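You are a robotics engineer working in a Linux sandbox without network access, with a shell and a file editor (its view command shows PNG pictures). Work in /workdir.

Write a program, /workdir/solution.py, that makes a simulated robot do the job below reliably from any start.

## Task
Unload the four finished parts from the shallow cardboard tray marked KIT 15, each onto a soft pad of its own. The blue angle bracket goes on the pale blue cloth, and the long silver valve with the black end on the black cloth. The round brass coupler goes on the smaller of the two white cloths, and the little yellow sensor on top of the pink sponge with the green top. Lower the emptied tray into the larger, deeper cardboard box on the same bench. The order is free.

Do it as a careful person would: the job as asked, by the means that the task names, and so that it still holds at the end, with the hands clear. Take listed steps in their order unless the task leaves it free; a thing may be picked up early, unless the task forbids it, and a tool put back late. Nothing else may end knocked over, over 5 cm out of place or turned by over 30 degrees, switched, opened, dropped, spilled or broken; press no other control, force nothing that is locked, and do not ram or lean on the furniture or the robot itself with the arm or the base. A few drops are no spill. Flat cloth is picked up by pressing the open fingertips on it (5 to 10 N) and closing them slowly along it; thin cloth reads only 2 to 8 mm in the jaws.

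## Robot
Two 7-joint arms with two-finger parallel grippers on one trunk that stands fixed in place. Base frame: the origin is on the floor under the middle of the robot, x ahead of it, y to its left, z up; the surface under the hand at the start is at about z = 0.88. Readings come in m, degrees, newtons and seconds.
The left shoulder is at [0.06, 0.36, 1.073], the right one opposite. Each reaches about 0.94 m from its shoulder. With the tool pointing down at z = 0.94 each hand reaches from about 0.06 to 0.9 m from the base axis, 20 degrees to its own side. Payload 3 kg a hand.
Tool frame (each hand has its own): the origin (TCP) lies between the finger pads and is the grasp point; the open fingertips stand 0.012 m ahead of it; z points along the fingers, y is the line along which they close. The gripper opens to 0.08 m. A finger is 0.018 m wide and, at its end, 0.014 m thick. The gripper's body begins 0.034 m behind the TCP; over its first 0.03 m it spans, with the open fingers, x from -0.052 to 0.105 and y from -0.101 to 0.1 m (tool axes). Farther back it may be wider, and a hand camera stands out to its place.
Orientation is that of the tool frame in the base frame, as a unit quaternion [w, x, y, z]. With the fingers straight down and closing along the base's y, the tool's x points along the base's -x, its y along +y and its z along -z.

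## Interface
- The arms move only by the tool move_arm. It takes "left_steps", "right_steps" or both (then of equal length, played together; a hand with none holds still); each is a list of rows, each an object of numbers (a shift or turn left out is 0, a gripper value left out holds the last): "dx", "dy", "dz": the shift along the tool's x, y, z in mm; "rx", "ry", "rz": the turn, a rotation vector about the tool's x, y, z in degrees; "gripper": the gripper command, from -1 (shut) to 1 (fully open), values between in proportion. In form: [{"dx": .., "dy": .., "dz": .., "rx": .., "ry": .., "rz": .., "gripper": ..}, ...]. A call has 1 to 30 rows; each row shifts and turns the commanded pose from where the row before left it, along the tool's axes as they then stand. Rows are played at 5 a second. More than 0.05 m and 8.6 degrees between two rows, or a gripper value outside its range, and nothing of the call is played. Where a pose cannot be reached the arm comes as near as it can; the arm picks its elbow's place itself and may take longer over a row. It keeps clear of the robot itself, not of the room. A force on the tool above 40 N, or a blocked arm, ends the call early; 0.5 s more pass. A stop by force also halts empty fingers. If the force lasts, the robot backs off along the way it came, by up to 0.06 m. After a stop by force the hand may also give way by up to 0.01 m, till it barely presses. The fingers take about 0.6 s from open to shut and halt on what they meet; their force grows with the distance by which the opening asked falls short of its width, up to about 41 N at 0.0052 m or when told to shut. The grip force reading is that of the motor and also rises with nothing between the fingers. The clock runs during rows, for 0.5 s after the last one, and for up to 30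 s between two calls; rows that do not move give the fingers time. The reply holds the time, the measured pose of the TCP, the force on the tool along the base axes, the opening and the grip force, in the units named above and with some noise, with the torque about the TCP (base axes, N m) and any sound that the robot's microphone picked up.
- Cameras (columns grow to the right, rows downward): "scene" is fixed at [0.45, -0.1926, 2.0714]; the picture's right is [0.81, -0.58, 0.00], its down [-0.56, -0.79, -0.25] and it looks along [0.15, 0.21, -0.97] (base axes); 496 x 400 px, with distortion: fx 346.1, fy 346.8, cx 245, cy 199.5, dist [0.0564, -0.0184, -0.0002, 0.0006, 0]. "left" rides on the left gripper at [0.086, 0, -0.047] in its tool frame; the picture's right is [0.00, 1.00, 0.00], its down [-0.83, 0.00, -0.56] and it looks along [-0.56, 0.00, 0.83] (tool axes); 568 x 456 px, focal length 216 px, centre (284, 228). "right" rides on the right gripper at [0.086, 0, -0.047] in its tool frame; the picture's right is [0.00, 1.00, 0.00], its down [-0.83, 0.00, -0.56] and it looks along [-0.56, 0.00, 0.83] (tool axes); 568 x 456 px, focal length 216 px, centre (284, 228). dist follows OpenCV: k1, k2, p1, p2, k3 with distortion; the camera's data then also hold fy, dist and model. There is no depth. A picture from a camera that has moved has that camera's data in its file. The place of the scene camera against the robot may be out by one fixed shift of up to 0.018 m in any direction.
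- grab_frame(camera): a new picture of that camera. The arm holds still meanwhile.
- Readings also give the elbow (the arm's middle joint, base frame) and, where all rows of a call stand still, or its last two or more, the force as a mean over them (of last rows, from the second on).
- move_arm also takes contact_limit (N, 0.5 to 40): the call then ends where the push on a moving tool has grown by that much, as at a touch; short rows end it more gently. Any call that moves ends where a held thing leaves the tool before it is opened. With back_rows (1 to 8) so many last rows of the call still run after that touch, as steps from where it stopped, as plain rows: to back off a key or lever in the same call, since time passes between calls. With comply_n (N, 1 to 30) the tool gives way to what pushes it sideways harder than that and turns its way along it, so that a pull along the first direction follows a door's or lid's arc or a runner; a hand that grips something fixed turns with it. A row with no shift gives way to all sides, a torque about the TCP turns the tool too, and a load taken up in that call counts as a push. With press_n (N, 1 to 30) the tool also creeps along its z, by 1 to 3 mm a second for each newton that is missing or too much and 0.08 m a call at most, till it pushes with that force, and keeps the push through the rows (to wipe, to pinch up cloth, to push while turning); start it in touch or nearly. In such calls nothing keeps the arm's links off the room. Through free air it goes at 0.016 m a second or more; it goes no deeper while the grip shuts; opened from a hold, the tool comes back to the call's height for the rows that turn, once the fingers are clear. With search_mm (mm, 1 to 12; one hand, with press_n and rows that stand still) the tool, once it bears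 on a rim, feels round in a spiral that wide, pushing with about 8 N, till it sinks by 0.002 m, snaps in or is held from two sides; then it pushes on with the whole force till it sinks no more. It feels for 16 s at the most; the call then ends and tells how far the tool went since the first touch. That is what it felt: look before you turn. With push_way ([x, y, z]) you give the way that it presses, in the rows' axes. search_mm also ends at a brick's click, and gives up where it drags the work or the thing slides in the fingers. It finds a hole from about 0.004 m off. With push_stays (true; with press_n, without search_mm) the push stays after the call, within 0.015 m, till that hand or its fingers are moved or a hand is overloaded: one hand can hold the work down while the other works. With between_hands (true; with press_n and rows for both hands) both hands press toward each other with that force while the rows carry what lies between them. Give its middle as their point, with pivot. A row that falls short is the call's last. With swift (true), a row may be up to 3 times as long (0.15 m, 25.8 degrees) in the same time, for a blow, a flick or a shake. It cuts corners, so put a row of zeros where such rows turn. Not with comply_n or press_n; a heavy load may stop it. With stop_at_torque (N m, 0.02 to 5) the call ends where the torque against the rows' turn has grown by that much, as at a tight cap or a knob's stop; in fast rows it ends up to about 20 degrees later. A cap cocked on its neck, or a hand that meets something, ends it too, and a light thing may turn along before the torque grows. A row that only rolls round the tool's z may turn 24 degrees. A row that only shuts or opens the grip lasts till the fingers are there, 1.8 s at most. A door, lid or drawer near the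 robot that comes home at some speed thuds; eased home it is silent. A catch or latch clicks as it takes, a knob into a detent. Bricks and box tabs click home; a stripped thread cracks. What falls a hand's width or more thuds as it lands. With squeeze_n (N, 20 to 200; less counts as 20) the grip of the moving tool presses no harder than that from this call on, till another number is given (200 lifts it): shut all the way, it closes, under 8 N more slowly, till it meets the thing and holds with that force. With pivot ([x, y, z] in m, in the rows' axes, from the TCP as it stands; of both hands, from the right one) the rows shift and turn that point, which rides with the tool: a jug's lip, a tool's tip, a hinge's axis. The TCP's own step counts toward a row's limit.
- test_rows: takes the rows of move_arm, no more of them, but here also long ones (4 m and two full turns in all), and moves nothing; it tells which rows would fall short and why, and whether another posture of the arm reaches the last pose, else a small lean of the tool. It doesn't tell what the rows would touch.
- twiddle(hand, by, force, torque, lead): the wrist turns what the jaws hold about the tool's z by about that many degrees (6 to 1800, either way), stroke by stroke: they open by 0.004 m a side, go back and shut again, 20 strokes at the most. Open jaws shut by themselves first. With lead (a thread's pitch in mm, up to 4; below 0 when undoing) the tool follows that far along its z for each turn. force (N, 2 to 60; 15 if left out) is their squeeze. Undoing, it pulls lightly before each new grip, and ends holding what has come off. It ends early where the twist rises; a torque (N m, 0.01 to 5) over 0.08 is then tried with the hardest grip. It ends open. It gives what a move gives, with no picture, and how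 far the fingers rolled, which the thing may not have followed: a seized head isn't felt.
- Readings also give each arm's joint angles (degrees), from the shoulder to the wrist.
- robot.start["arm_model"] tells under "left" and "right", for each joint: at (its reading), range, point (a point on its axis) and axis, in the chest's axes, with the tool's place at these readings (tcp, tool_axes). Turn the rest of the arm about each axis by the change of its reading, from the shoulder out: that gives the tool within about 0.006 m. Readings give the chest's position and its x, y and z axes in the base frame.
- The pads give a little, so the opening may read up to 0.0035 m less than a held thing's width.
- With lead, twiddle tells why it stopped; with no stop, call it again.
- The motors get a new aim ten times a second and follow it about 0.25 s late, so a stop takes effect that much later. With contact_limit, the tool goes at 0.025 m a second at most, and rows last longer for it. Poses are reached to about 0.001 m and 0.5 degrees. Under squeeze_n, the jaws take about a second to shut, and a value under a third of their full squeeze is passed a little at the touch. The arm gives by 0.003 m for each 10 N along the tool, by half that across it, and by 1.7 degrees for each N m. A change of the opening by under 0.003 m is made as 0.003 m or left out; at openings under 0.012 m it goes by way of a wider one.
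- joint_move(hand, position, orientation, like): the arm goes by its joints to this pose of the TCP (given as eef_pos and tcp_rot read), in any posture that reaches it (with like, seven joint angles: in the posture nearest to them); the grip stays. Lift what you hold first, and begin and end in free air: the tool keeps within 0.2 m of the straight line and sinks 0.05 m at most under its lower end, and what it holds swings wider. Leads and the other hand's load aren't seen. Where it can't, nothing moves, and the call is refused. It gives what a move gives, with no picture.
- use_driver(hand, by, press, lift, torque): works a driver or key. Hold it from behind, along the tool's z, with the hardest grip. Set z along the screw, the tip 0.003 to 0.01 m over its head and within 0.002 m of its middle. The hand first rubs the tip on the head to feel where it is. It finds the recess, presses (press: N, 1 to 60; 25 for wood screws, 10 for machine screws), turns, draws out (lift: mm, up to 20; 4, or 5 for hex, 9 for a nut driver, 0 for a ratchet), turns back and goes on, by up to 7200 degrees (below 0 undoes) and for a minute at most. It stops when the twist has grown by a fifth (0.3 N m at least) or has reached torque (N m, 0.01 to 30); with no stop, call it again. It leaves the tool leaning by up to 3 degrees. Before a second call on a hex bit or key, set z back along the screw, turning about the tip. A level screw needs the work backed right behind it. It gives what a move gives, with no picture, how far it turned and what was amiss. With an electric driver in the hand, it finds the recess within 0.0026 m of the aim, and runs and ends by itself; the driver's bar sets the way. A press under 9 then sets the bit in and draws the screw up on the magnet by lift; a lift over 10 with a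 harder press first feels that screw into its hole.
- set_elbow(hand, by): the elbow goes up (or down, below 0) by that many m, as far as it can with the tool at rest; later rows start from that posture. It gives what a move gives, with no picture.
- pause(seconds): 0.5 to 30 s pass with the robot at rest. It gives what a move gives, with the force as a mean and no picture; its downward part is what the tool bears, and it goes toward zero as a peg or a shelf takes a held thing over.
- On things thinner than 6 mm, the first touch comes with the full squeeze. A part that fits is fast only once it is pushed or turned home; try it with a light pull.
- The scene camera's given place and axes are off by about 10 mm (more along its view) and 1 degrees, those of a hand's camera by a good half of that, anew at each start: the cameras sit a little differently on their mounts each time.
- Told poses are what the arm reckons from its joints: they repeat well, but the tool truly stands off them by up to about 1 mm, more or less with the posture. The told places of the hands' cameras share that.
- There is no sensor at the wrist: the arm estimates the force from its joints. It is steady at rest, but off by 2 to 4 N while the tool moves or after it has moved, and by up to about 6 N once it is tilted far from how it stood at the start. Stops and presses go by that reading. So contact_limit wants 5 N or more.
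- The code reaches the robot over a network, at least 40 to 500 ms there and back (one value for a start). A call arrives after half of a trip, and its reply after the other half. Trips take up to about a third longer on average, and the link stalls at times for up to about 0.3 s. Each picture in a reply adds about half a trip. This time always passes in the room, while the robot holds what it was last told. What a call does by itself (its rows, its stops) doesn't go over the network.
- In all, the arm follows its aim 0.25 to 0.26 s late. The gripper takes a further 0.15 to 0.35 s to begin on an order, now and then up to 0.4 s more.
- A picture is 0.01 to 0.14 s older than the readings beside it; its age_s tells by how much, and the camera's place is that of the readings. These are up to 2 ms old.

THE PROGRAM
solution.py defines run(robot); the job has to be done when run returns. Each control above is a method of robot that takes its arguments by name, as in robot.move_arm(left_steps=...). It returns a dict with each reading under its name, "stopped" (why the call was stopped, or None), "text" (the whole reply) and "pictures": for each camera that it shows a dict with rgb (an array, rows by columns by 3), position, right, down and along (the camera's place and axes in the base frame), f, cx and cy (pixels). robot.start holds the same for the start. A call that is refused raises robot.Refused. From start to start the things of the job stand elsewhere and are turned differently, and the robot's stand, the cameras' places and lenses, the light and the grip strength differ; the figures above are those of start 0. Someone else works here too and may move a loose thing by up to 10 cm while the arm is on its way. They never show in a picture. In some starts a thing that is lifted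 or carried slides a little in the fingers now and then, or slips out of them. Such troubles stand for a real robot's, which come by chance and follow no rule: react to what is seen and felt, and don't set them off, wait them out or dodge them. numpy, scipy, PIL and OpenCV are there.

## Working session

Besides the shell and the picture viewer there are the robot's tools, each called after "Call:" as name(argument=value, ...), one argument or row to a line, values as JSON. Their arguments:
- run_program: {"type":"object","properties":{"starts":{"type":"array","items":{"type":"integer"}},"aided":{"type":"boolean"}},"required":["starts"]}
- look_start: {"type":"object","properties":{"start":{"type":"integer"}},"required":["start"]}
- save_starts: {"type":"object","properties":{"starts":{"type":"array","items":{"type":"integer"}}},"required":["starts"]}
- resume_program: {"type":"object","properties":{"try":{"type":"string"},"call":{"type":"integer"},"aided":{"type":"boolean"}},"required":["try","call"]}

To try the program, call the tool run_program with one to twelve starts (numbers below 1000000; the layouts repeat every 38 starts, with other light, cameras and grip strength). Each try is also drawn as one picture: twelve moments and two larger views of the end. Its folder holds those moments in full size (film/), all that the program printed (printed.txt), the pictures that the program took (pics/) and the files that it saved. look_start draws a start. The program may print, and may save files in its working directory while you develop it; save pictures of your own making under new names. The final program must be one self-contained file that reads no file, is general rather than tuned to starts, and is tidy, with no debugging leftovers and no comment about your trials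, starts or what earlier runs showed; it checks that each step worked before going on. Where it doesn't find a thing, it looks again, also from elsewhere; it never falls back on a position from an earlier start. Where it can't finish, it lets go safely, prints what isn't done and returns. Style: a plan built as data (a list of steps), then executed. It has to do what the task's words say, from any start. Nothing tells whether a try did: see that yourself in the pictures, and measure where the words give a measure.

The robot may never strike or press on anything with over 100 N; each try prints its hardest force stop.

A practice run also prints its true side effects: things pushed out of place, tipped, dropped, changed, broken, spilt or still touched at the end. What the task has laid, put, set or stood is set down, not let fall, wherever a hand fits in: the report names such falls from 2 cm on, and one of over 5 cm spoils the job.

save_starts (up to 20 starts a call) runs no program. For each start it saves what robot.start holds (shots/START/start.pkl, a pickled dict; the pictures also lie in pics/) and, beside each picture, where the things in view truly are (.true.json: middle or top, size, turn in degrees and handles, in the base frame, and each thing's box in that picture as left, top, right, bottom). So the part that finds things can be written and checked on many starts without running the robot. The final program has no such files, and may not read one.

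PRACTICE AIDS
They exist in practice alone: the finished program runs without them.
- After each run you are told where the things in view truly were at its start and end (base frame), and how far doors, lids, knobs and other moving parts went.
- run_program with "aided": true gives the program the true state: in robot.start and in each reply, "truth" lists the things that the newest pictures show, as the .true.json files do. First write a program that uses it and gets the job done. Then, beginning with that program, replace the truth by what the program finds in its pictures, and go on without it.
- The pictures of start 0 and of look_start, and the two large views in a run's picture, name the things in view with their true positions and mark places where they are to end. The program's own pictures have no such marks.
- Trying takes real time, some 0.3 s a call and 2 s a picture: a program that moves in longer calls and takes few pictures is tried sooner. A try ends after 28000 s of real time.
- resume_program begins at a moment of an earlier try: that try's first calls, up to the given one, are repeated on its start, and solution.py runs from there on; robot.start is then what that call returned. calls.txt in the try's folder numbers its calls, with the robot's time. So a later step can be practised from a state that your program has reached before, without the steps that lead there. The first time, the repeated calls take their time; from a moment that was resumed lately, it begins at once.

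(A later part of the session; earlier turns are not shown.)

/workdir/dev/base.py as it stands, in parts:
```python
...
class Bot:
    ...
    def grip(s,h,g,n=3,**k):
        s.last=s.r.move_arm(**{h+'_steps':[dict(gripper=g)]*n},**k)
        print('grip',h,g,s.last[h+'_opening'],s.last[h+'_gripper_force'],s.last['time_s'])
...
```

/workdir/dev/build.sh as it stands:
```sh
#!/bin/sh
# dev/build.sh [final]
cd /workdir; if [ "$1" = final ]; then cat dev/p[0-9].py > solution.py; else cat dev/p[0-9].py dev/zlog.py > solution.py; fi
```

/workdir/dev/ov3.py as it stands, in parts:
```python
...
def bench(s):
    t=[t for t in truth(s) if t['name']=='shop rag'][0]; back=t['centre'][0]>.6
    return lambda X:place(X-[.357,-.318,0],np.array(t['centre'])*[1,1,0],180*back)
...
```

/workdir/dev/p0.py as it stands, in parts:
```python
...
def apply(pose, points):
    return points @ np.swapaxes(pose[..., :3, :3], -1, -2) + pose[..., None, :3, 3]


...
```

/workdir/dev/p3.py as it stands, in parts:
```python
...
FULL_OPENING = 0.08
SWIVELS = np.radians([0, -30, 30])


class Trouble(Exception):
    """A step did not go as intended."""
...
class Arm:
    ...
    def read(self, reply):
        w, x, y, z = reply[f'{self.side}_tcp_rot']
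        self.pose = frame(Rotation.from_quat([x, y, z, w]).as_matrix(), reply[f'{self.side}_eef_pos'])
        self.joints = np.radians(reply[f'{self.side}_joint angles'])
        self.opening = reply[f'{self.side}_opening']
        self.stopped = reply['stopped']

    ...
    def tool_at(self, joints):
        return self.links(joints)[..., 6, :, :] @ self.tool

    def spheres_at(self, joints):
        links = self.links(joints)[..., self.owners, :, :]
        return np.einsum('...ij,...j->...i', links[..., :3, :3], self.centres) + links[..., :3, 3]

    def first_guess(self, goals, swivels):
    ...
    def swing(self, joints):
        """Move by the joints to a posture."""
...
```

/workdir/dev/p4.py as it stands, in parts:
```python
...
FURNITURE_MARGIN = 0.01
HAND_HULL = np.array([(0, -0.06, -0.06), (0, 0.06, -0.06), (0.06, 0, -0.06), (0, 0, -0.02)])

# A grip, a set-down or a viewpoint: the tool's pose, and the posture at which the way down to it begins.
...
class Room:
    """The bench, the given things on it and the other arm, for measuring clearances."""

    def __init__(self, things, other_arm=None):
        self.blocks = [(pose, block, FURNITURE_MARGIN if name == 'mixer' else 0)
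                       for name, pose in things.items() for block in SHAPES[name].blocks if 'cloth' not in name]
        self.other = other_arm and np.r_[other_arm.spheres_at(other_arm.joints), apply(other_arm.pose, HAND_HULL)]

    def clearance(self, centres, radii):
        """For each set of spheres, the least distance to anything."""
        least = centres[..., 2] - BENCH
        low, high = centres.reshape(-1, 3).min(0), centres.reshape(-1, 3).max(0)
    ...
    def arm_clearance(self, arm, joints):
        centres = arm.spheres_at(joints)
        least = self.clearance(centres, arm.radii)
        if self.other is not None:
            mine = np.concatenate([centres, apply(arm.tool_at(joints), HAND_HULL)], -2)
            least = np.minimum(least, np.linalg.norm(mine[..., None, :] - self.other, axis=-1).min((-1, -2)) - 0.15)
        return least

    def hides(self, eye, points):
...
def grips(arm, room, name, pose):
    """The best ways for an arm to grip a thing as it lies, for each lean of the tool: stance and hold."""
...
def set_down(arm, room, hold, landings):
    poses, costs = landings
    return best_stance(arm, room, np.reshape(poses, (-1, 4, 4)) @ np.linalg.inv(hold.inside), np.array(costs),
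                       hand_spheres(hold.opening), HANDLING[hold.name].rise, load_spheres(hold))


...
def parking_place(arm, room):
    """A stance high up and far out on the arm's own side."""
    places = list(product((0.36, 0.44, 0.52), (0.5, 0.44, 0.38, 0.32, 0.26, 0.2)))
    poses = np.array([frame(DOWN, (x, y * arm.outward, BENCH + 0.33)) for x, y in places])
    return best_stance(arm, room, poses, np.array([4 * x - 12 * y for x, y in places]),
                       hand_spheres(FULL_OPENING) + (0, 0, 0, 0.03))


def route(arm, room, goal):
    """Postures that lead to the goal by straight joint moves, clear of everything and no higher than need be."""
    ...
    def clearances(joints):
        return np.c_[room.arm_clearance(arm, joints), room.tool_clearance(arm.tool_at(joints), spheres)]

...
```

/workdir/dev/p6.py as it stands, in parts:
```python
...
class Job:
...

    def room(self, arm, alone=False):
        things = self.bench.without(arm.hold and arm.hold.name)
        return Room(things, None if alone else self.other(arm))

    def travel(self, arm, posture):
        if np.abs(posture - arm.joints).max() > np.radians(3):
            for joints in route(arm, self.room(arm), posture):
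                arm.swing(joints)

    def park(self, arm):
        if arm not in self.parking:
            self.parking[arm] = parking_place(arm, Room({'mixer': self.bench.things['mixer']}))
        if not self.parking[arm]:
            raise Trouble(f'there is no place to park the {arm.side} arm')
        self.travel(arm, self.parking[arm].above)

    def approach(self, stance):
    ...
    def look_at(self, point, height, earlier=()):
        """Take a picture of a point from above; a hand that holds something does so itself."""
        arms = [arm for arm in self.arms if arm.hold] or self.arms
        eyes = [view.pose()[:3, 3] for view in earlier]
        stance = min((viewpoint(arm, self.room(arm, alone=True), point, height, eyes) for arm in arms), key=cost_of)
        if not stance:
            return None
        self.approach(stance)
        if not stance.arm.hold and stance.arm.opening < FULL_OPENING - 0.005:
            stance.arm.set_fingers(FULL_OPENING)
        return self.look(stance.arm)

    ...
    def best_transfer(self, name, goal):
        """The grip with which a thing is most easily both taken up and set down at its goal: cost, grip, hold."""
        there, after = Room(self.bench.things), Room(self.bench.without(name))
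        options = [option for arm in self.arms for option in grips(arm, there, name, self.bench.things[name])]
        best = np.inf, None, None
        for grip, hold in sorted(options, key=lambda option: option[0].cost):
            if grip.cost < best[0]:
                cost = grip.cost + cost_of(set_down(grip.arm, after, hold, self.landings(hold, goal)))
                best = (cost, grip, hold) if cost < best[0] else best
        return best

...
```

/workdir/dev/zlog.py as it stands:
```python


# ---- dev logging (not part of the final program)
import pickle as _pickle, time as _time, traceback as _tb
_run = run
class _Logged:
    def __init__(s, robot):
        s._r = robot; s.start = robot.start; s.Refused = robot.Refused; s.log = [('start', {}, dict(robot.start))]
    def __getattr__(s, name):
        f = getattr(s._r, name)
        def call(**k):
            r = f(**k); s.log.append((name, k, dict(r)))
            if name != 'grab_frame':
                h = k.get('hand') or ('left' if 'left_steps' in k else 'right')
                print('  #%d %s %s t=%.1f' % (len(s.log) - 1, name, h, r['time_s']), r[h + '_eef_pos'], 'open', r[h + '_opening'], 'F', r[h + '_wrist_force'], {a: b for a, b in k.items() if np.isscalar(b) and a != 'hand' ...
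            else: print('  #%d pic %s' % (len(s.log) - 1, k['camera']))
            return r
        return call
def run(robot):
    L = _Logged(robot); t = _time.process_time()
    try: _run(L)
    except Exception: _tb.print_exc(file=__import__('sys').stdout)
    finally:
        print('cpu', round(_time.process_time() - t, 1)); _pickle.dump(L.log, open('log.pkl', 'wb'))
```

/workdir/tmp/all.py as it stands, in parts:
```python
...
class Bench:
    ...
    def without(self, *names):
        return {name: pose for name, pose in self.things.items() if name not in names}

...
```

View /workdir/start0/pics/000_scene.png

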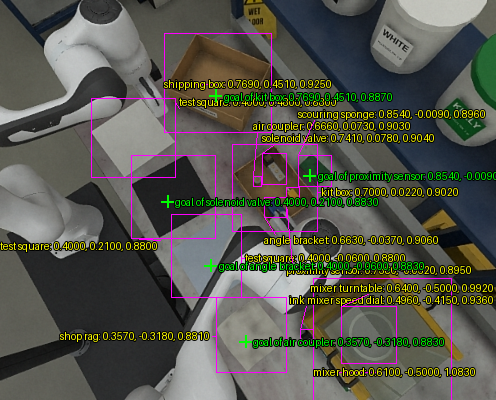

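```bash
cd /workdir; python - <<'E'
import re
def sub(f,a,b):
    s=open(f).read(); assert s.count(a)==1,(f,a,s.count(a)); open(f,'w').write(s.replace(a,b))
sub('dev/p4.py','''    """The bench, the given things on it and the other arm, for measuring clearances."""

    def __init__(self, things, other_arm=None):''','''    """The bench, the given things on it and the bulk of the other arm, for measuring clearances."""

    def __init__(self, things, other=None):''')
sub('dev/p4.py','''        self.other = other_arm and np.r_[other_arm.spheres_at(other_arm.joints), apply(other_arm.pose, HAND_HULL)]
''','''        self.other = other
''')
sub('dev/p4.py','''        centres = arm.spheres_at(joints)
        least = self.clearance(centres, arm.radii)
        if self.other is not None:
            mine = np.concatenate([centres, apply(arm.tool_at(joints), HAND_HULL)], -2)
            least = np.minimum(least, np.linalg.norm(mine[..., None, :] - self.other, axis=-1).min((-1, -2)) - 0.15)
        return least
''','''        bulk = arm.bulk(joints)
        least = self.clearance(bulk[..., :len(arm.radii), :], arm.radii)
        if self.other is not None:
            least = np.minimum(least, np.linalg.norm(bulk[..., None, :] - self.other, axis=-1).min((-1, -2)) - 0.15)
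        return least
''')
sub('dev/p4.py','''HAND_HULL = np.array([(0, -0.06, -0.06), (0, 0.06, -0.06), (0.06, 0, -0.06), (0, 0, -0.02)])
''','')
sub('dev/p3.py','''SWIVELS = np.radians([0, -30, 30])
''','''SWIVELS = np.radians([0, -30, 30])
HAND_HULL = np.array([(0, -0.06, -0.06), (0, 0.06, -0.06), (0.06, 0, -0.06), (0, 0, -0.02)])
''')
sub('dev/p3.py','''    def spheres_at(self, joints):
        links = self.links(joints)[..., self.owners, :, :]
        return np.einsum('...ij,...j->...i', links[..., :3, :3], self.centres) + links[..., :3, 3]
''','''    def bulk(self, joints):
        """The centres of the spheres that cover the arm, then points within the hand."""
        links = self.links(joints)
        owners = links[..., self.owners, :, :]
        centres = np.einsum('...ij,...j->...i', owners[..., :3, :3], self.centres) + owners[..., :3, 3]
        return np.concatenate([centres, apply(links[..., 6, :, :] @ self.tool, HAND_HULL)], -2)
''')
sub('dev/p6.py','''    def room(self, arm, alone=False):
        things = self.bench.without(arm.hold and arm.hold.name)
        return Room(things, None if alone else self.other(arm))

    def travel(self, arm, posture):
        if np.abs(posture - arm.joints).max() > np.radians(3):
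            for joints in route(arm, self.room(arm), posture):
                arm.swing(joints)

    def park(self, arm):
        if arm not in self.parking:
            self.parking[arm] = parking_place(arm, Room({'mixer': self.bench.things['mixer']}))
        if not self.parking[arm]:
            raise Trouble(f'there is no place to park the {arm.side} arm')
        self.travel(arm, self.parking[arm].above)
''','''    def parked(self, arm):
        if arm not in self.parking:
            self.parking[arm] = parking_place(arm, Room({'mixer': self.bench.things['mixer']}))
        return self.parking[arm].above if self.parking[arm] else arm.joints

    def room(self, arm, *ignored):
        """What an arm has to keep clear of while the other one is parked."""
        other = self.other(arm)
        return Room(self.bench.without(arm.hold and arm.hold.name, *ignored), other.bulk(self.parked(other)))

    def travel(self, arm, posture):
        if np.abs(posture - arm.joints).max() > np.radians(3):
            other = self.other(arm)
            room = Room(self.bench.without(arm.hold and arm.hold.name), other.bulk(other.joints))
            for joints in route(arm, room, posture):
                arm.swing(joints)

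    def park(self, arm):
        self.travel(arm, self.parked(arm))
''')
sub('dev/p6.py','self.room(arm, alone=True), point','self.room(arm), point')
sub('dev/p6.py','''        there, after = Room(self.bench.things), Room(self.bench.without(name))
        options = [option for arm in self.arms for option in grips(arm, there, name, self.bench.things[name])]''','''        options = [option for arm in self.arms for option in grips(arm, self.room(arm), name, self.bench.things[name])]''')
sub('dev/p6.py','set_down(grip.arm, after, hold,','set_down(grip.arm, self.room(grip.arm, name), hold,')
E
grep -n spheres_at dev/*.py; export OMP_NUM_THREADS=1; (timeout 550 python dev/t7.py $(seq 0 2 27) > tmp/t7a.txt 2>&1 &  timeout 550 python dev/t7.py $(seq 1 2 27) > tmp/t7b.txt 2>&1; wait); cat tmp/t7a.txt tmp/t7b.txt | cut -c1-150
```

```text
dev/t5.py:7:        a.read(L[i][2]); c=a.spheres_at(a.joints); cl=room.clearance(c[:,None],a.radii[:,None])+FURNITURE_MARGIN
start 0 tray [0.7   0.022] mixer [ 0.64 -0.5 ]
   bracket  1.7 | r c1.7 lean  0 yaw  -0 q3=  0 | r c0.1 lean  0 yaw  13 q3=  0 | off  0 tilt 0 vias 2 1 zmax 0.98 cpu 2.9 
   valve    1.5 | l c1.3 lean  0 yaw -90 q3=  0 | l c0.2 lean  0 yaw -95 q3=  0 | off  0 tilt 0 vias 3 1 zmax 0.98 cpu 1.4 
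   coupler  0.9 | r c0.7 lean 10 yaw  75 q3=  0 | r c0.4 lean 10 yaw  18 q3=  0 | off  0 tilt 0 vias 2 2 zmax 0.99 cpu 3.0 
   sensor   4.9 | r c2.5 lean 20 yaw  90 q3=  0 | r c2.3 lean 20 yaw  23 q3=  0 | off  0 tilt 0 vias 2 1 zmax 1.00 cpu 1.4 
   tray     0.7 | l c0.2 lean  0 yaw -90 q3=  0 | l c0.5 lean  5 yaw -61 q3=  0 | off 12 tilt 5 vias 2 1 zmax 1.06 cpu 2.8 
    park [array([0.36, 0.5 ]), array([ 0.36, -0.5 ])]
start 2 tray [ 0.75  -0.058] mixer [ 0.69 -0.55]
   bracket  1.8 | r c1.7 lean  0 yaw  -0 q3=  0 | r c0.1 lean  0 yaw  13 q3=  0 | off  0 tilt 0 vias 2 1 zmax 0.98 cpu 2.2 
   valve    2.3 | r c2.3 lean 20 yaw  90 q3=  0 | r c0.1 lean 20 yaw 160 q3=  0 | off  0 tilt 0 vias 1 1 zmax 0.97 cpu 1.1 
   coupler  0.7 | r c0.6 lean 10 yaw 135 q3=  0 | r c0.2 lean 10 yaw 138 q3=  0 | off  0 tilt 0 vias 1 2 zmax 0.98 cpu 2.9 
   sensor   3.9 | r c2.4 lean 18 yaw -90 q3=  0 | r c1.6 lean 18 yaw-163 q3=  0 | off  0 tilt 0 vias 2 1 zmax 1.00 cpu 1.1 
   tray     0.8 | l c0.2 lean  0 yaw -90 q3=  0 | l c0.5 lean  5 yaw-143 q3=  0 | off 12 tilt 5 vias 3 1 zmax 1.06 cpu 1.9 
    park [array([0.36, 0.5 ]), array([ 0.36, -0.5 ])]
start 4 tray [ 0.642 -0.15 ] mixer [ 0.64 -0.6 ]
   bracket  1.4 | r c1.4 lean  0 yaw  90 q3=  0 | r c0.1 lean  0 yaw 103 q3=  0 | off  0 tilt 0 vias 2 1 zmax 0.98 cpu 2.4 
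   valve    1.3 | r c1.3 lean  0 yaw  90 q3=  0 | r c0.1 lean  0 yaw 115 q3=  0 | off  0 tilt 0 vias 1 1 zmax 0.97 cpu 1.2 
   coupler  0.9 | r c0.5 lean 10 yaw 105 q3=  0 | r c0.3 lean 10 yaw   3 q3=  0 | off  0 tilt 0 vias 1 2 zmax 0.99 cpu 2.5 
   sensor   2.4 | r c2.2 lean  0 yaw  90 q3=  0 | r c0.1 lean  0 yaw  46 q3=  0 | off  0 tilt 0 vias 2 1 zmax 1.00 cpu 1.1 
   tray     0.8 | l c0.2 lean  0 yaw -90 q3=  0 | l c0.5 lean  5 yaw -69 q3=  0 | off 12 tilt 5 vias 3 1 zmax 1.06 cpu 2.9 
    park [array([0.36, 0.5 ]), array([ 0.36, -0.5 ])]
start 6 tray [ 0.75  -0.079] mixer [ 0.69 -0.65]
   bracket  1.8 | r c1.7 lean  0 yaw  -0 q3=  0 | r c0.1 lean  0 yaw  -2 q3=  0 | off  0 tilt 0 vias 2 1 zmax 0.98 cpu 2.1 
   valve    1.8 | r c1.8 lean 10 yaw  90 q3=  0 | r c0.1 lean 10 yaw 115 q3=  0 | off  0 tilt 0 vias 1 1 zmax 0.98 cpu 0.8 
   coupler  0.7 | r c0.5 lean  0 yaw 105 q3=  0 | r c0.2 lean  0 yaw  63 q3=  0 | off  0 tilt 0 vias 1 2 zmax 0.99 cpu 2.2 
   sensor   2.9 | r c2.0 lean 10 yaw  90 q3=  0 | r c0.8 lean 10 yaw -54 q3=  0 | off  0 tilt 0 vias 2 1 zmax 1.00 cpu 0.8 
   tray     0.8 | l c0.2 lean  0 yaw -90 q3=  0 | l c0.5 lean  5 yaw   0 q3=  0 | off 12 tilt 5 vias 4 1 zmax 1.06 cpu 1.8 
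    park [array([0.36, 0.5 ]), array([ 0.36, -0.5 ])]
start 8 tray [0.55  0.094] mixer [0.61 0.65]
   bracket  1.9 | l c1.8 lean  0 yaw-180 q3=  0 | l c0.3 lean  0 yaw -17 q3=  0 | off  0 tilt 0 vias 2 1 zmax 0.98 cpu 2.6 
   valve    2.3 | r c2.0 lean 18 yaw  90 q3=  0 | r c0.2 lean 18 yaw-170 q3=  0 | off  0 tilt 0 vias 2 2 zmax 0.99 cpu 1.7 
   coupler  1.6 | l c1.1 lean 25 yaw -60 q3=  0 | l c0.4 lean 25 yaw-117 q3=  0 | off 15 tilt 0 vias 4 1 zmax 0.98 cpu 2.9 
   sensor   2.3 | l c1.8 lean  0 yaw -90 q3=  0 | l c0.4 lean  0 yaw  43 q3=  0 | off  0 tilt 0 vias 1 2 zmax 1.00 cpu 1.4 
   tray     0.8 | r c0.3 lean  0 yaw  90 q3=  0 | r c0.6 lean  5 yaw -13 q3=  0 | off 12 tilt 5 vias 4 1 zmax 1.06 cpu 5.1 
    park [array([0.36, 0.5 ]), array([ 0.52, -0.44])]
start 10 tray [ 0.771 -0.05 ] mixer [ 0.64 -0.5 ]
   bracket  1.8 | r c1.7 lean  0 yaw  -0 q3=  0 | r c0.1 lean  0 yaw  28 q3=  0 | off  0 tilt 0 vias 2 1 zmax 0.98 cpu 2.3 
   valve    3.5 | l c3.4 lean 30 yaw -90 q3=  0 | l c0.2 lean 30 yaw-140 q3=  0 | off  0 tilt 0 vias 3 1 zmax 0.97 cpu 0.9 
   coupler  1.0 | r c0.7 lean 10 yaw 120 q3=  0 | r c0.4 lean 10 yaw  18 q3=  0 | off  0 tilt 0 vias 2 3 zmax 0.99 cpu 2.9 
   sensor   3.8 | r c2.6 lean 20 yaw  90 q3=  0 | r c1.2 lean 20 yaw -34 q3=-30 | off  0 tilt 0 vias 2 2 zmax 1.00 cpu 0.9 
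   tray     0.8 | l c0.2 lean  0 yaw -90 q3=  0 | l c0.5 lean  5 yaw -71 q3=  0 | off 12 tilt 5 vias 4 1 zmax 1.06 cpu 2.1 
    park [array([0.36, 0.5 ]), array([ 0.36, -0.5 ])]
start 12 tray [0.6  0.04] mixer [0.66 0.65]
   bracket  2.4 | l c2.2 lean 18 yaw   0 q3=  0 | l c0.2 lean 18 yaw-167 q3=  0 | off  0 tilt 0 vias 2 2 zmax 0.99 cpu 3.1 
   valve    3.3 | r c2.6 lean 25 yaw  90 q3=  0 | r c0.7 lean 25 yaw-155 q3=  0 | off 15 tilt 0 vias 3 2 zmax 0.99 cpu 2.0 
   coupler  2.4 | l c1.4 lean 30 yaw -75 q3=  0 | l c1.0 lean 30 yaw  33 q3=-30 | off 15 tilt 0 vias 3 1 zmax 0.98 cpu 2.8 
   sensor   2.3 | l c1.8 lean  0 yaw -90 q3=  0 | l c0.4 lean  0 yaw-143 q3=  0 | off  0 tilt 0 vias 1 1 zmax 1.00 cpu 1.3 
   tray     0.7 | r c0.2 lean  0 yaw  90 q3=  0 | r c0.6 lean  5 yaw -88 q3=  0 | off 12 tilt 5 vias 2 1 zmax 1.06 cpu 5.0 
    park [array([0.36, 0.5 ]), array([ 0.52, -0.5 ])]
start 14 tray [0.545 0.15 ] mixer [0.66 0.6 ]
   bracket  2.4 | l c2.2 lean 18 yaw   0 q3=  0 | l c0.2 lean 18 yaw 163 q3=  0 | off  0 tilt 0 vias 2 2 zmax 0.99 cpu 3.1 
   valve    3.0 | r c2.1 lean 20 yaw  90 q3=  0 | r c0.9 lean 20 yaw  25 q3=  0 | off 15 tilt 0 vias 2 1 zmax 0.97 cpu 1.7 
   coupler  2.6 | l c1.4 lean 32 yaw -30 q3=  0 | l c1.1 lean 32 yaw-147 q3=-30 | off 15 tilt 0 vias 3 1 zmax 0.98 cpu 2.4 
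   sensor   2.7 | l c2.1 lean 10 yaw  90 q3=  0 | l c0.6 lean 10 yaw-129 q3=  0 | off  0 tilt 0 vias 2 2 zmax 1.00 cpu 2.0 
   tray     0.7 | r c0.2 lean  0 yaw  90 q3=  0 | r c0.5 lean  5 yaw  59 q3=  0 | off 12 tilt 5 vias 3 1 zmax 1.06 cpu 3.6 
    park [array([0.44, 0.5 ]), array([ 0.52, -0.5 ])]
start 16 tray [ 0.55  -0.004] mixer [0.61 0.6 ]
   bracket  2.1 | l c1.8 lean  0 yaw-180 q3=  0 | l c0.5 lean  0 yaw -32 q3=  0 | off 15 tilt 0 vias 2 1 zmax 0.98 cpu 3.2 
   valve    1.9 | r c1.5 lean 10 yaw  90 q3=  0 | r c0.4 lean 10 yaw  25 q3=  0 | off 15 tilt 0 vias 2 1 zmax 0.98 cpu 1.5 
   coupler  1.9 | l c0.9 lean 20 yaw -45 q3=  0 | l c0.9 lean 20 yaw  48 q3=-30 | off 15 tilt 0 vias 4 1 zmax 0.98 cpu 2.6 
   sensor   2.1 | r c1.7 lean  0 yaw  90 q3=  0 | r c0.2 lean  0 yaw-162 q3=  0 | off  0 tilt 0 vias 3 1 zmax 1.00 cpu 1.4 
   tray     0.7 | r c0.2 lean  0 yaw  90 q3=  0 | r c0.6 lean  5 yaw  -7 q3=  0 | off 12 tilt 5 vias 1 1 zmax 1.06 cpu 3.8 
    park [array([0.36, 0.5 ]), array([ 0.52, -0.5 ])]
start 18 tray [0.514 0.15 ] mixer [0.66 0.6 ]
   bracket  2.5 | l c2.2 lean 18 yaw   0 q3=  0 | l c0.2 lean 18 yaw 163 q3=  0 | off  0 tilt 0 vias 3 2 zmax 1.00 cpu 3.2 
   valve    3.0 | r c2.6 lean 25 yaw  90 q3=  0 | r c0.4 lean 25 yaw-170 q3=  0 | off  0 tilt 0 vias 2 2 zmax 0.99 cpu 1.8 
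   coupler  2.5 | l c1.4 lean 32 yaw -30 q3=  0 | l c1.1 lean 32 yaw-147 q3=-30 | off 15 tilt 0 vias 3 1 zmax 0.98 cpu 2.4 
   sensor   2.8 | l c2.0 lean 10 yaw -90 q3=  0 | l c0.6 lean 10 yaw -19 q3=  0 | off  0 tilt 0 vias 2 3 zmax 1.00 cpu 1.7 
   tray     0.7 | r c0.2 lean  0 yaw  90 q3=  0 | r c0.6 lean  5 yaw 148 q3=  0 | off 12 tilt 5 vias 2 1 zmax 1.06 cpu 2.8 
    park [array([0.44, 0.5 ]), array([ 0.52, -0.5 ])]
start 20 tray [0.5   0.057] mixer [0.56 0.6 ]
   bracket  1.8 | l c1.7 lean  0 yaw   0 q3=  0 | l c0.1 lean  0 yaw  58 q3=  0 | off  0 tilt 0 vias 2 1 zmax 0.98 cpu 2.6 
   valve    1.5 | r c1.3 lean  0 yaw  90 q3=  0 | r c0.2 lean  0 yaw  70 q3=  0 | off  0 tilt 0 vias 2 1 zmax 0.97 cpu 1.7 
   coupler  1.3 | l c0.6 lean 10 yaw -60 q3=  0 | l c0.6 lean 10 yaw -87 q3=-30 | off  0 tilt 0 vias 3 1 zmax 0.98 cpu 2.6 
   sensor   2.9 | r c1.7 lean  0 yaw  90 q3=  0 | r c1.0 lean  0 yaw 166 q3=  0 | off  0 tilt 0 vias 3 1 zmax 1.00 cpu 1.8 
   tray     0.7 | r c0.1 lean  0 yaw  90 q3=  0 | r c0.5 lean  5 yaw  27 q3=  0 | off 12 tilt 5 vias 1 1 zmax 1.06 cpu 4.4 
    park [array([0.36, 0.5 ]), array([ 0.44, -0.5 ])]
start 22 tray [ 0.862 -0.1  ] mixer [ 0.69 -0.55]
   bracket  1.5 | r c1.4 lean  0 yaw  90 q3=  0 | r c0.1 lean  0 yaw 103 q3=  0 | off  0 tilt 0 vias 2 1 zmax 0.98 cpu 1.2 
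   pull for valve cost inf r c0.2 lean  0 yaw  90 q3=  0 [-0.171  0.056]
   valve    1.4 | r c1.3 lean  0 yaw  90 q3=  0 | r c0.1 lean  0 yaw 115 q3=  0 | off  0 tilt 0 vias 1 1 zmax 0.98 cpu 1.2 
   coupler  0.7 | r c0.6 lean 10 yaw 105 q3=  0 | r c0.2 lean 10 yaw  33 q3=  0 | off  0 tilt 0 vias 1 2 zmax 0.99 cpu 2.5 
   sensor   3.7 | r c2.0 lean 10 yaw  90 q3=  0 | r c1.6 lean 10 yaw-100 q3=-30 | off  0 tilt 0 vias 2 1 zmax 1.00 cpu 1.5 
   tray     0.8 | l c0.2 lean  0 yaw -90 q3=  0 | l c0.5 lean  5 yaw-127 q3=  0 | off 12 tilt 5 vias 4 1 zmax 1.06 cpu 2.8 
    park [array([0.36, 0.5 ]), array([ 0.36, -0.5 ])]
start 24 tray [0.51 0.15] mixer [0.66 0.6 ]
   bracket  2.5 | l c2.2 lean 18 yaw   0 q3=  0 | l c0.2 lean 18 yaw 163 q3=  0 | off  0 tilt 0 vias 2 2 zmax 1.00 cpu 3.0 
   valve    3.0 | r c2.1 lean 20 yaw  90 q3=  0 | r c0.9 lean 20 yaw  25 q3=  0 | off 15 tilt 0 vias 2 1 zmax 0.97 cpu 1.5 
   coupler  2.5 | l c1.4 lean 32 yaw -30 q3=  0 | l c1.1 lean 32 yaw-147 q3=-30 | off 15 tilt 0 vias 3 1 zmax 0.98 cpu 2.3 
   sensor   2.0 | l c1.8 lean  0 yaw -90 q3=  0 | l c0.1 lean  0 yaw-144 q3=  0 | off  0 tilt 0 vias 2 1 zmax 1.00 cpu 1.2 
   tray     0.7 | r c0.2 lean  0 yaw  90 q3=  0 | r c0.5 lean  5 yaw  71 q3=  0 | off 12 tilt 5 vias 3 1 zmax 1.06 cpu 3.1 
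    park [array([0.44, 0.5 ]), array([ 0.52, -0.5 ])]
start 26 tray [0.6   0.162] mixer [0.66 0.65]
   bracket  2.5 | l c2.2 lean 18 yaw   0 q3=  0 | l c0.2 lean 18 yaw-167 q3=  0 | off  0 tilt 0 vias 2 2 zmax 1.00 cpu 2.6 
   valve    3.4 | r c2.6 lean 25 yaw  90 q3=  0 | r c0.7 lean 25 yaw-155 q3=  0 | off 15 tilt 0 vias 3 2 zmax 0.98 cpu 2.0 
   coupler  2.4 | l c1.4 lean 32 yaw -90 q3=  0 | l c0.9 lean 32 yaw-147 q3=-30 | off 15 tilt 0 vias 3 1 zmax 0.98 cpu 2.7 
   sensor   2.4 | l c1.8 lean  0 yaw -90 q3=  0 | l c0.5 lean  0 yaw  87 q3=-30 | off  0 tilt 0 vias 2 1 zmax 1.00 cpu 1.2 
   tray     0.7 | r c0.2 lean  0 yaw  90 q3=  0 | r c0.5 lean  5 yaw -13 q3=  0 | off 12 tilt 5 vias 4 1 zmax 1.06 cpu 4.8 
    park [array([0.36, 0.5 ]), array([ 0.52, -0.5 ])]
start 1 tray [0.528 0.15 ] mixer [0.66 0.6 ]
   bracket  2.5 | l c2.2 lean 18 yaw   0 q3=  0 | l c0.2 lean 18 yaw 163 q3=  0 | off  0 tilt 0 vias 2 2 zmax 0.99 cpu 3.5 
   valve    3.0 | r c2.6 lean 25 yaw  90 q3=  0 | r c0.4 lean 25 yaw-170 q3=  0 | off  0 tilt 0 vias 2 2 zmax 0.99 cpu 1.8 
   coupler  2.6 | l c1.4 lean 32 yaw  30 q3=  0 | l c1.1 lean 32 yaw-147 q3=-30 | off 15 tilt 0 vias 3 1 zmax 0.98 cpu 4.1 
   sensor   2.5 | l c2.0 lean 10 yaw -90 q3=  0 | l c0.3 lean 10 yaw  53 q3=  0 | off  0 tilt 0 vias 2 1 zmax 1.00 cpu 1.7 
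   tray     0.7 | l c0.1 lean  0 yaw   0 q3=  0 | l c0.5 lean  4 yaw  -5 q3=  0 | off 12 tilt 4 vias 1 1 zmax 1.06 cpu 3.2 
    park [array([0.44, 0.5 ]), array([ 0.52, -0.5 ])]
start 3 tray [0.5   0.207] mixer [0.56 0.7 ]
   bracket  1.8 | l c1.7 lean  0 yaw   0 q3=  0 | l c0.1 lean  0 yaw  -2 q3=  0 | off  0 tilt 0 vias 2 1 zmax 0.98 cpu 2.2 
   valve    1.7 | l c1.5 lean 10 yaw -90 q3=  0 | l c0.4 lean 10 yaw -35 q3=  0 | off  0 tilt 0 vias 1 1 zmax 0.97 cpu 1.7 
   coupler  0.9 | l c0.8 lean 18 yaw -30 q3=  0 | l c0.2 lean 18 yaw-102 q3=  0 | off  0 tilt 0 vias 1 1 zmax 0.98 cpu 2.0 
   sensor   2.6 | l c1.8 lean  0 yaw -90 q3=  0 | l c0.7 lean  0 yaw -78 q3=  0 | off  0 tilt 0 vias 1 2 zmax 1.07 cpu 2.3 
   tray     0.8 | l c0.2 lean  0 yaw-180 q3=  0 | l c0.6 lean  4 yaw-164 q3=  0 | off 12 tilt 4 vias 3 1 zmax 1.06 cpu 5.5 
    park [array([0.36, 0.5 ]), array([ 0.44, -0.5 ])]
start 5 tray [0.75  0.064] mixer [ 0.69 -0.55]
   bracket  1.8 | r c1.7 lean  0 yaw  -0 q3=  0 | r c0.1 lean  0 yaw  -2 q3=  0 | off  0 tilt 0 vias 2 1 zmax 0.98 cpu 2.4 
   valve    1.5 | l c1.4 lean  0 yaw -90 q3=  0 | l c0.1 lean  0 yaw -95 q3=  0 | off  0 tilt 0 vias 2 1 zmax 0.98 cpu 0.8 
   coupler  0.9 | r c0.7 lean 10 yaw  60 q3=  0 | r c0.3 lean 10 yaw 138 q3=  0 | off  0 tilt 0 vias 2 2 zmax 0.98 cpu 2.5 
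   sensor   3.2 | r c2.7 lean 18 yaw -90 q3=  0 | r c0.6 lean 18 yaw 111 q3=  0 | off  0 tilt 0 vias 2 1 zmax 1.00 cpu 0.9 
   tray     0.8 | l c0.2 lean  0 yaw -90 q3=  0 | l c0.5 lean  5 yaw -18 q3=  0 | off 12 tilt 5 vias 3 1 zmax 1.06 cpu 1.9 
    park [array([0.36, 0.5 ]), array([ 0.36, -0.5 ])]
start 7 tray [0.55  0.113] mixer [0.61 0.6 ]
   bracket  2.1 | l c1.8 lean  0 yaw-180 q3=  0 | l c0.5 lean  0 yaw -32 q3=  0 | off 15 tilt 0 vias 2 1 zmax 0.98 cpu 2.9 
   valve    1.9 | r c1.4 lean 10 yaw  90 q3=  0 | r c0.4 lean 10 yaw-170 q3=  0 | off  0 tilt 0 vias 2 1 zmax 0.97 cpu 1.4 
   coupler  1.8 | l c0.9 lean 20 yaw -45 q3=  0 | l c0.9 lean 20 yaw  48 q3=-30 | off 15 tilt 0 vias 4 1 zmax 0.98 cpu 3.4 
   sensor   2.3 | r c1.7 lean  0 yaw  90 q3=  0 | r c0.4 lean  0 yaw  40 q3=  0 | off  0 tilt 0 vias 3 1 zmax 1.00 cpu 1.6 
   tray     0.6 | r c0.1 lean  0 yaw  90 q3=  0 | r c0.5 lean  5 yaw   6 q3=  0 | off 12 tilt 5 vias 1 1 zmax 1.06 cpu 4.1 
    park [array([0.36, 0.5 ]), array([ 0.52, -0.5 ])]
start 9 tray [0.7   0.056] mixer [ 0.64 -0.5 ]
   bracket  1.7 | r c1.6 lean  0 yaw  -0 q3=  0 | r c0.1 lean  0 yaw  13 q3=  0 | off  0 tilt 0 vias 2 1 zmax 0.98 cpu 2.7 
   valve    1.6 | l c1.5 lean 10 yaw -90 q3=  0 | l c0.1 lean 10 yaw -95 q3=  0 | off  0 tilt 0 vias 3 1 zmax 0.98 cpu 1.3 
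   coupler  1.0 | l c0.8 lean 18 yaw-105 q3=  0 | l c0.1 lean 18 yaw 138 q3=  0 | off  0 tilt 0 vias 1 1 zmax 0.98 cpu 2.9 
   sensor   4.0 | r c2.6 lean 20 yaw  90 q3=  0 | r c1.4 lean 20 yaw-100 q3=-30 | off  0 tilt 0 vias 3 2 zmax 1.00 cpu 1.7 
   tray     0.8 | l c0.2 lean  0 yaw -90 q3=  0 | l c0.5 lean  5 yaw -81 q3=  0 | off 12 tilt 5 vias 3 1 zmax 1.06 cpu 3.2 
    park [array([0.36, 0.5 ]), array([ 0.36, -0.5 ])]
start 11 tray [0.8  0.03] mixer [ 0.74 -0.6 ]
   bracket  1.8 | r c1.7 lean  0 yaw  -0 q3=  0 | r c0.1 lean  0 yaw  -2 q3=  0 | off  0 tilt 0 vias 2 1 zmax 0.98 cpu 1.9 
   valve    4.2 | l c4.0 lean 30 yaw -90 q3= 30 | l c0.2 lean 30 yaw-155 q3=  0 | off  0 tilt 0 vias 2 1 zmax 0.98 cpu 0.5 
   coupler  1.0 | r c1.0 lean 18 yaw-165 q3=  0 | r c0.2 lean 18 yaw  78 q3=  0 | off  0 tilt 0 vias 2 1 zmax 0.98 cpu 1.8 
   pull for sensor cost inf r c0.2 lean  0 yaw  90 q3=  0 [-0.074  0.052]
   sensor   3.4 | r c2.0 lean 10 yaw  90 q3=  0 | r c1.2 lean 10 yaw  20 q3=  0 | off  0 tilt 0 vias 1 1 zmax 1.00 cpu 0.9 
   tray     0.8 | l c0.2 lean  0 yaw -90 q3=  0 | l c0.5 lean  5 yaw -94 q3=  0 | off 12 tilt 5 vias 2 1 zmax 1.06 cpu 2.2 
    park [array([0.36, 0.5 ]), array([ 0.36, -0.5 ])]
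start 13 tray [0.55  0.039] mixer [0.61 0.6 ]
   bracket  2.1 | l c1.8 lean  0 yaw-180 q3=  0 | l c0.5 lean  0 yaw -32 q3=  0 | off 15 tilt 0 vias 2 1 zmax 0.98 cpu 3.3 
   valve    1.9 | r c1.4 lean 10 yaw  90 q3=  0 | r c0.4 lean 10 yaw-170 q3=  0 | off  0 tilt 0 vias 2 1 zmax 0.97 cpu 1.3 
   coupler  1.9 | l c0.9 lean 20 yaw -45 q3=  0 | l c0.9 lean 20 yaw  48 q3=-30 | off 15 tilt 0 vias 4 1 zmax 0.98 cpu 3.9 
   sensor   2.0 | l c1.8 lean  0 yaw -90 q3=  0 | l c0.1 lean  0 yaw-104 q3=  0 | off  0 tilt 0 vias 1 1 zmax 1.00 cpu 1.1 
   tray     0.7 | r c0.2 lean  0 yaw  90 q3=  0 | r c0.5 lean  5 yaw  93 q3=  0 | off 12 tilt 5 vias 4 1 zmax 1.06 cpu 4.4 
    park [array([0.36, 0.5 ]), array([ 0.52, -0.5 ])]
start 15 tray [ 0.75  -0.041] mixer [ 0.69 -0.55]
   bracket  1.7 | r c1.7 lean  0 yaw  -0 q3=  0 | r c0.1 lean  0 yaw  13 q3=  0 | off  0 tilt 0 vias 2 1 zmax 0.98 cpu 2.2 
   valve    2.1 | l c2.0 lean 10 yaw -90 q3=  0 | l c0.2 lean 10 yaw -80 q3=  0 | off  0 tilt 0 vias 2 1 zmax 0.98 cpu 0.9 
   coupler  0.8 | r c0.7 lean 10 yaw  90 q3=  0 | r c0.2 lean 10 yaw  33 q3=  0 | off  0 tilt 0 vias 2 2 zmax 0.99 cpu 2.6 
   sensor   2.0 | r c1.8 lean  0 yaw  90 q3=  0 | r c0.1 lean  0 yaw -87 q3=  0 | off  0 tilt 0 vias 2 1 zmax 1.00 cpu 0.9 
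   tray     0.8 | l c0.2 lean  0 yaw -90 q3=  0 | l c0.5 lean  5 yaw   8 q3=  0 | off 12 tilt 5 vias 3 1 zmax 1.06 cpu 1.8 
    park [array([0.36, 0.5 ]), array([ 0.36, -0.5 ])]
start 17 tray [0.5   0.002] mixer [0.56 0.6 ]
   bracket  1.8 | l c1.7 lean  0 yaw   0 q3=  0 | l c0.1 lean  0 yaw  58 q3=  0 | off  0 tilt 0 vias 2 1 zmax 0.98 cpu 2.8 
   valve    1.5 | r c1.3 lean  0 yaw  90 q3=  0 | r c0.2 lean  0 yaw  70 q3=  0 | off  0 tilt 0 vias 2 1 zmax 0.97 cpu 1.6 
   coupler  1.3 | l c0.6 lean 10 yaw -75 q3=  0 | l c0.6 lean 10 yaw -87 q3=-30 | off  0 tilt 0 vias 3 1 zmax 0.98 cpu 2.5 
   sensor   2.6 | r c1.7 lean  0 yaw  90 q3=  0 | r c0.7 lean  0 yaw  65 q3=  0 | off  0 tilt 0 vias 3 1 zmax 1.00 cpu 1.8 
   tray     0.7 | r c0.1 lean  0 yaw   0 q3=  0 | r c0.6 lean  4 yaw -10 q3=  0 | off 12 tilt 4 vias 1 1 zmax 1.06 cpu 4.1 
    park [array([0.36, 0.5 ]), array([ 0.44, -0.5 ])]
start 19 tray [0.556 0.2  ] mixer [0.66 0.65]
   bracket  2.4 | l c2.2 lean 18 yaw   0 q3=  0 | l c0.2 lean 18 yaw-167 q3=  0 | off  0 tilt 0 vias 2 2 zmax 0.99 cpu 2.6 
   valve    3.4 | r c2.6 lean 25 yaw  90 q3=  0 | r c0.7 lean 25 yaw-155 q3=  0 | off 15 tilt 0 vias 3 2 zmax 0.98 cpu 1.8 
   coupler  2.4 | l c1.4 lean 32 yaw -30 q3=  0 | l c0.9 lean 32 yaw-147 q3=-30 | off 15 tilt 0 vias 3 1 zmax 0.98 cpu 2.6 
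   sensor   2.2 | l c1.8 lean  0 yaw -90 q3=  0 | l c0.3 lean  0 yaw-136 q3=  0 | off  0 tilt 0 vias 2 2 zmax 1.00 cpu 1.4 
   tray     0.7 | r c0.2 lean  0 yaw  90 q3=  0 | r c0.5 lean  5 yaw 110 q3=  0 | off 12 tilt 5 vias 4 1 zmax 1.06 cpu 4.2 
    park [array([0.36, 0.5 ]), array([ 0.52, -0.5 ])]
start 21 tray [0.641 0.15 ] mixer [0.66 0.6 ]
   bracket  2.4 | l c2.2 lean 18 yaw   0 q3=  0 | l c0.2 lean 18 yaw 163 q3=  0 | off  0 tilt 0 vias 2 2 zmax 1.00 cpu 2.5 
   valve    3.0 | r c2.1 lean 20 yaw  90 q3=  0 | r c0.8 lean 20 yaw  25 q3=  0 | off 15 tilt 0 vias 2 1 zmax 0.97 cpu 1.5 
   coupler  2.6 | l c1.4 lean 30 yaw -75 q3=  0 | l c1.2 lean 30 yaw  33 q3=-30 | off 15 tilt 0 vias 3 1 zmax 0.98 cpu 2.5 
   sensor   2.0 | l c1.8 lean  0 yaw -90 q3=  0 | l c0.1 lean  0 yaw-121 q3=  0 | off  0 tilt 0 vias 2 1 zmax 1.00 cpu 1.1 
   tray     0.7 | l c0.1 lean  0 yaw -90 q3=  0 | l c0.5 lean  5 yaw-170 q3=  0 | off 12 tilt 5 vias 1 1 zmax 1.06 cpu 3.2 
    park [array([0.44, 0.5 ]), array([ 0.52, -0.5 ])]
start 23 tray [0.6   0.047] mixer [0.66 0.65]
   bracket  2.5 | l c2.2 lean 18 yaw   0 q3=  0 | l c0.2 lean 18 yaw-167 q3=  0 | off  0 tilt 0 vias 3 2 zmax 0.99 cpu 3.2 
   valve    3.3 | r c2.6 lean 25 yaw  90 q3=  0 | r c0.7 lean 25 yaw-155 q3=  0 | off 15 tilt 0 vias 3 2 zmax 0.99 cpu 1.9 
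   coupler  2.4 | l c1.4 lean 30 yaw -75 q3=  0 | l c1.0 lean 30 yaw  33 q3=-30 | off 15 tilt 0 vias 3 1 zmax 0.98 cpu 3.0 
   sensor   2.0 | l c1.8 lean  0 yaw -90 q3=  0 | l c0.1 lean  0 yaw-151 q3=  0 | off  0 tilt 0 vias 1 1 zmax 1.00 cpu 1.0 
   tray     0.6 | r c0.2 lean  0 yaw  90 q3=  0 | r c0.5 lean  5 yaw  30 q3=  0 | off 12 tilt 5 vias 3 1 zmax 1.06 cpu 3.8 
    park [array([0.36, 0.5 ]), array([ 0.52, -0.5 ])]
start 25 tray [0.446 0.15 ] mixer [0.56 0.6 ]
   bracket  1.8 | l c1.7 lean  0 yaw   0 q3=  0 | l c0.2 lean  0 yaw  58 q3=  0 | off  0 tilt 0 vias 2 1 zmax 0.98 cpu 2.4 
   valve    1.5 | r c1.3 lean  0 yaw  90 q3=  0 | r c0.2 lean  0 yaw  55 q3=  0 | off  0 tilt 0 vias 2 1 zmax 0.97 cpu 1.6 
   coupler  1.3 | l c0.6 lean 10 yaw -60 q3=  0 | l c0.6 lean 10 yaw -87 q3=-30 | off  0 tilt 0 vias 4 1 zmax 0.98 cpu 2.8 
   sensor   2.8 | l c1.9 lean  0 yaw -90 q3=  0 | l c0.7 lean  0 yaw  -4 q3=  0 | off  0 tilt 0 vias 2 3 zmax 1.04 cpu 2.2 
   tray     0.7 | r c0.2 lean  0 yaw  90 q3=  0 | r c0.5 lean  5 yaw  72 q3=  0 | off 12 tilt 5 vias 3 1 zmax 1.06 cpu 4.0 
    park [array([0.36, 0.5 ]), array([ 0.44, -0.5 ])]
start 27 tray [0.5   0.072] mixer [0.56 0.6 ]
   bracket  1.8 | l c1.7 lean  0 yaw   0 q3=  0 | l c0.1 lean  0 yaw  58 q3=  0 | off  0 tilt 0 vias 2 1 zmax 0.98 cpu 2.5 
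   valve    1.5 | r c1.3 lean  0 yaw  90 q3=  0 | r c0.2 lean  0 yaw  70 q3=  0 | off  0 tilt 0 vias 2 1 zmax 0.97 cpu 1.5 
   coupler  1.3 | l c0.6 lean 10 yaw -60 q3=  0 | l c0.6 lean 10 yaw -87 q3=-30 | off  0 tilt 0 vias 4 1 zmax 0.98 cpu 2.6 
   pull for sensor cost inf r c0.2 lean  0 yaw   0 q3=  0 [ 0.019 -0.057]
    sensor NO PLAN
   tray     0.7 | r c0.2 lean  0 yaw  90 q3=  0 | r c0.6 lean  5 yaw -76 q3=  0 | off 12 tilt 5 vias 3 1 zmax 1.06 cpu 3.7 
    park [array([0.36, 0.5 ]), array([ 0.44, -0.5 ])]
```

```bash
cd /workdir; dev/build.sh
```

```text
(no output)
```

Call:
run_program(
  starts=[0],
  aided=true,
)

```text
start 0: the program ran to its end; ended at 416 s after 241 calls; force stops 0; side effects: kit box is still touched; picture: runs/007_start0/film.png
truly, at the start (base frame, m): angle bracket middle [0.663, -0.037, 0.906], turned 90.0 degrees; test square middle [0.4, -0.06, 0.88], its own corners [[0.293, 0.053, 0.88], [0.287, -0.166, 0.88], [0.507, -0.173, 0.88], [0.513, 0.047, 0.88]], 100% lying open; solenoid valve middle [0.741, 0.078, 0.904], turned 90.0 degrees; test square middle [0.4, 0.21, 0.88], its own corners [[0.3, 0.33, 0.88], [0.28, 0.111, 0.88], [0.499, 0.091, 0.88], [0.519, 0.31, 0.88]], 100% lying open; air coupler middle [0.666, 0.073, 0.903], turned 90.0 degrees; shop rag middle [0.357, -0.318, 0.881], its own corners [[0.442, -0.394, 0.881], [0.433, -0.237, 0.881], [0.276, -0.243, 0.881], [0.285, -0.4, 0.881]], 100% lying open; proximity sensor middle [0.738, -0.032, 0.895], turned 90.0 degrees; scouring sponge middle [0.854, -0.009, 0.896]; kit box middle [0.7, 0.022, 0.902], turned 90.0 degrees; shipping box middle [0.769, 0.451, 0.925], turned -61.0 degrees; mixer hood middle [0.61, -0.5, 1.083],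 turned to -0.0 degrees (shut 0.0, open 80.0); ink mixer speed dial middle [0.496, -0.415, 0.936], turned to -0.0 degrees (shut 0.0, open 60.0); mixer turntable middle [0.64, -0.5, 0.992], turned to 0.0 degrees (shut 0.0, open 360.0); test square middle [0.4, 0.48, 0.88], its own corners [[0.285, 0.585, 0.88], [0.295, 0.365, 0.88], [0.515, 0.375, 0.88], [0.505, 0.595, 0.88]], 100% lying open
truly, at the end (base frame, m): angle bracket middle [0.4, -0.064, 0.903], turned 103.0 degrees; test square middle [0.4, -0.06, 0.88], its own corners [[0.293, 0.053, 0.88], [0.287, -0.166, 0.88], [0.507, -0.173, 0.88], [0.513, 0.047, 0.88]], 100% lying open; solenoid valve middle [0.457, 0.19, 0.9], turned 84.0 degrees; test square middle [0.4, 0.21, 0.88], its own corners [[0.3, 0.33, 0.88], [0.281, 0.111, 0.88], [0.5, 0.091, 0.88], [0.519, 0.31, 0.88]], 100% lying open; air coupler middle [0.358, -0.317, 0.9], turned -60.0 degrees; shop rag middle [0.357, -0.318, 0.881], its own corners [[0.442, -0.394, 0.881], [0.433, -0.237, 0.881], [0.276, -0.243, 0.881], [0.285, -0.4, 0.881]], 100% lying open; proximity sensor middle [0.819, -0.104, 0.891], turned -1.0 degrees; scouring sponge middle [0.853, -0.009, 0.896]; kit box middle [0.296, -0.054, 1.081], turned -60.0 degrees; shipping box middle [0.769, 0.451, 0.925], turned -61.0 degrees; mixer hood middle [0.61, -0.5, 1.083], turned to -0.0 degrees (shut 0.0, open 80.0); ink mixer mix button middle [0.502, -0.585, 0.944], slid to -0.0 (shut 0.0, open 0.004); ink mixer speed dial middle [0.496, -0.415, 0.936], turned to -0.0 degrees (shut 0.0, open 60.0); mixer turntable middle [0.64, -0.5, 0.992], turned to 0.0 degrees (shut 0.0, open 360.0); ink batch tub middle [0.402, -0.751, 0.936], turned -95.0 degrees
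truly, parts that move: mixer hood turns from 0 (shut) to 80 (open) degrees: -0 at the start, -0 to -0 on the way, -0 at the end; ink mixer speed dial turns from 0 (shut) to 60 (open) degrees: -0 at the start, -0 to -0 on the way, -0 at the end; mixer turntable turns from 0 (shut) to 360 (open) degrees: 0 at the start, 0 to 0 on the way, 0 at the end; ink mixer mix button slides from 0 (shut) to 4 (open) mm: -0 at the start, -0 to -0 on the way, -0 at the end
d not be set down
  #235 joint_move left t=405.1 [0.5151, -0.0025, 1.0545] open 0.0039 F [0.1, -0.4, -0.8]  
  #236 joint_move left t=407.4 [0.3562, -0.2547, 1.0627] open 0.0039 F [-0.6, -0.3, -1.4]  
  #237 pic left
  #238 joint_move left t=412.3 [0.3518, 0.2391, 1.0983] open 0.0039 F [-1.6, 0.0, -1.5]  
  #239 pic left
  #240 joint_move left t=415.7 [0.3731, -0.012, 1.0978] open 0.0039 F [0.3, -1.1, -2.5]  
  #241 pic left
the tray could not be set down
the tray could not be set down
the tray could not be set down
the tray could not be set down
the tray could not be set down
the tray could not be set down
the tray could not be set down
the tray could not be set down
the tray could not be set down
the tray could not be set down
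the tray could not be set down
the tray could not be set down
the tray could not be set down
the tray could not be set down
the tray could not be set down
the tray could not be set down
the tray could not be set down
the tray could not be set down
the tray could not be set down
the tray could not be set down
the tray could not be set down
the tray could not be set down
the tray could not be set down
the tray could not be set down
the tray could not be set down
the tray could not be set down
the tray could not be set down
the tray could not be set down
the tray could not be set down
the tray could not be set down
the tray could not be set down
the tray could not be set down
the tray could not be set down
the tray could not be set down
the tray could not be set down
the tray could not be set down
the tray could not be set down
the tray could not be set down
the tray could not be set down
the tray could not be set down
the tray could not be set down
the tray could not be set down
the tray could not be set down
the tray could not be set down
the tray could not be set down
the tray could not be set down
the tray could not be set down
the tray could not be set down
the tray could not be set down
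the tray could not be set down
the tray could not be set down
the tray could not be set down
the tray could not be set down
the tray could not be set down
the tray could not be set down
the tray could not be set down
the tray could not be set down
the tray could not be set down
the tray could not be set down
the tray could not be set down
the tray could not be set down
NOT done: bracket to the blue cloth
NOT done: valve to the black cloth
NOT done: coupler to the small white cloth
NOT done: sensor to the sponge
NOT done: tray to the box
cpu 62.9
```

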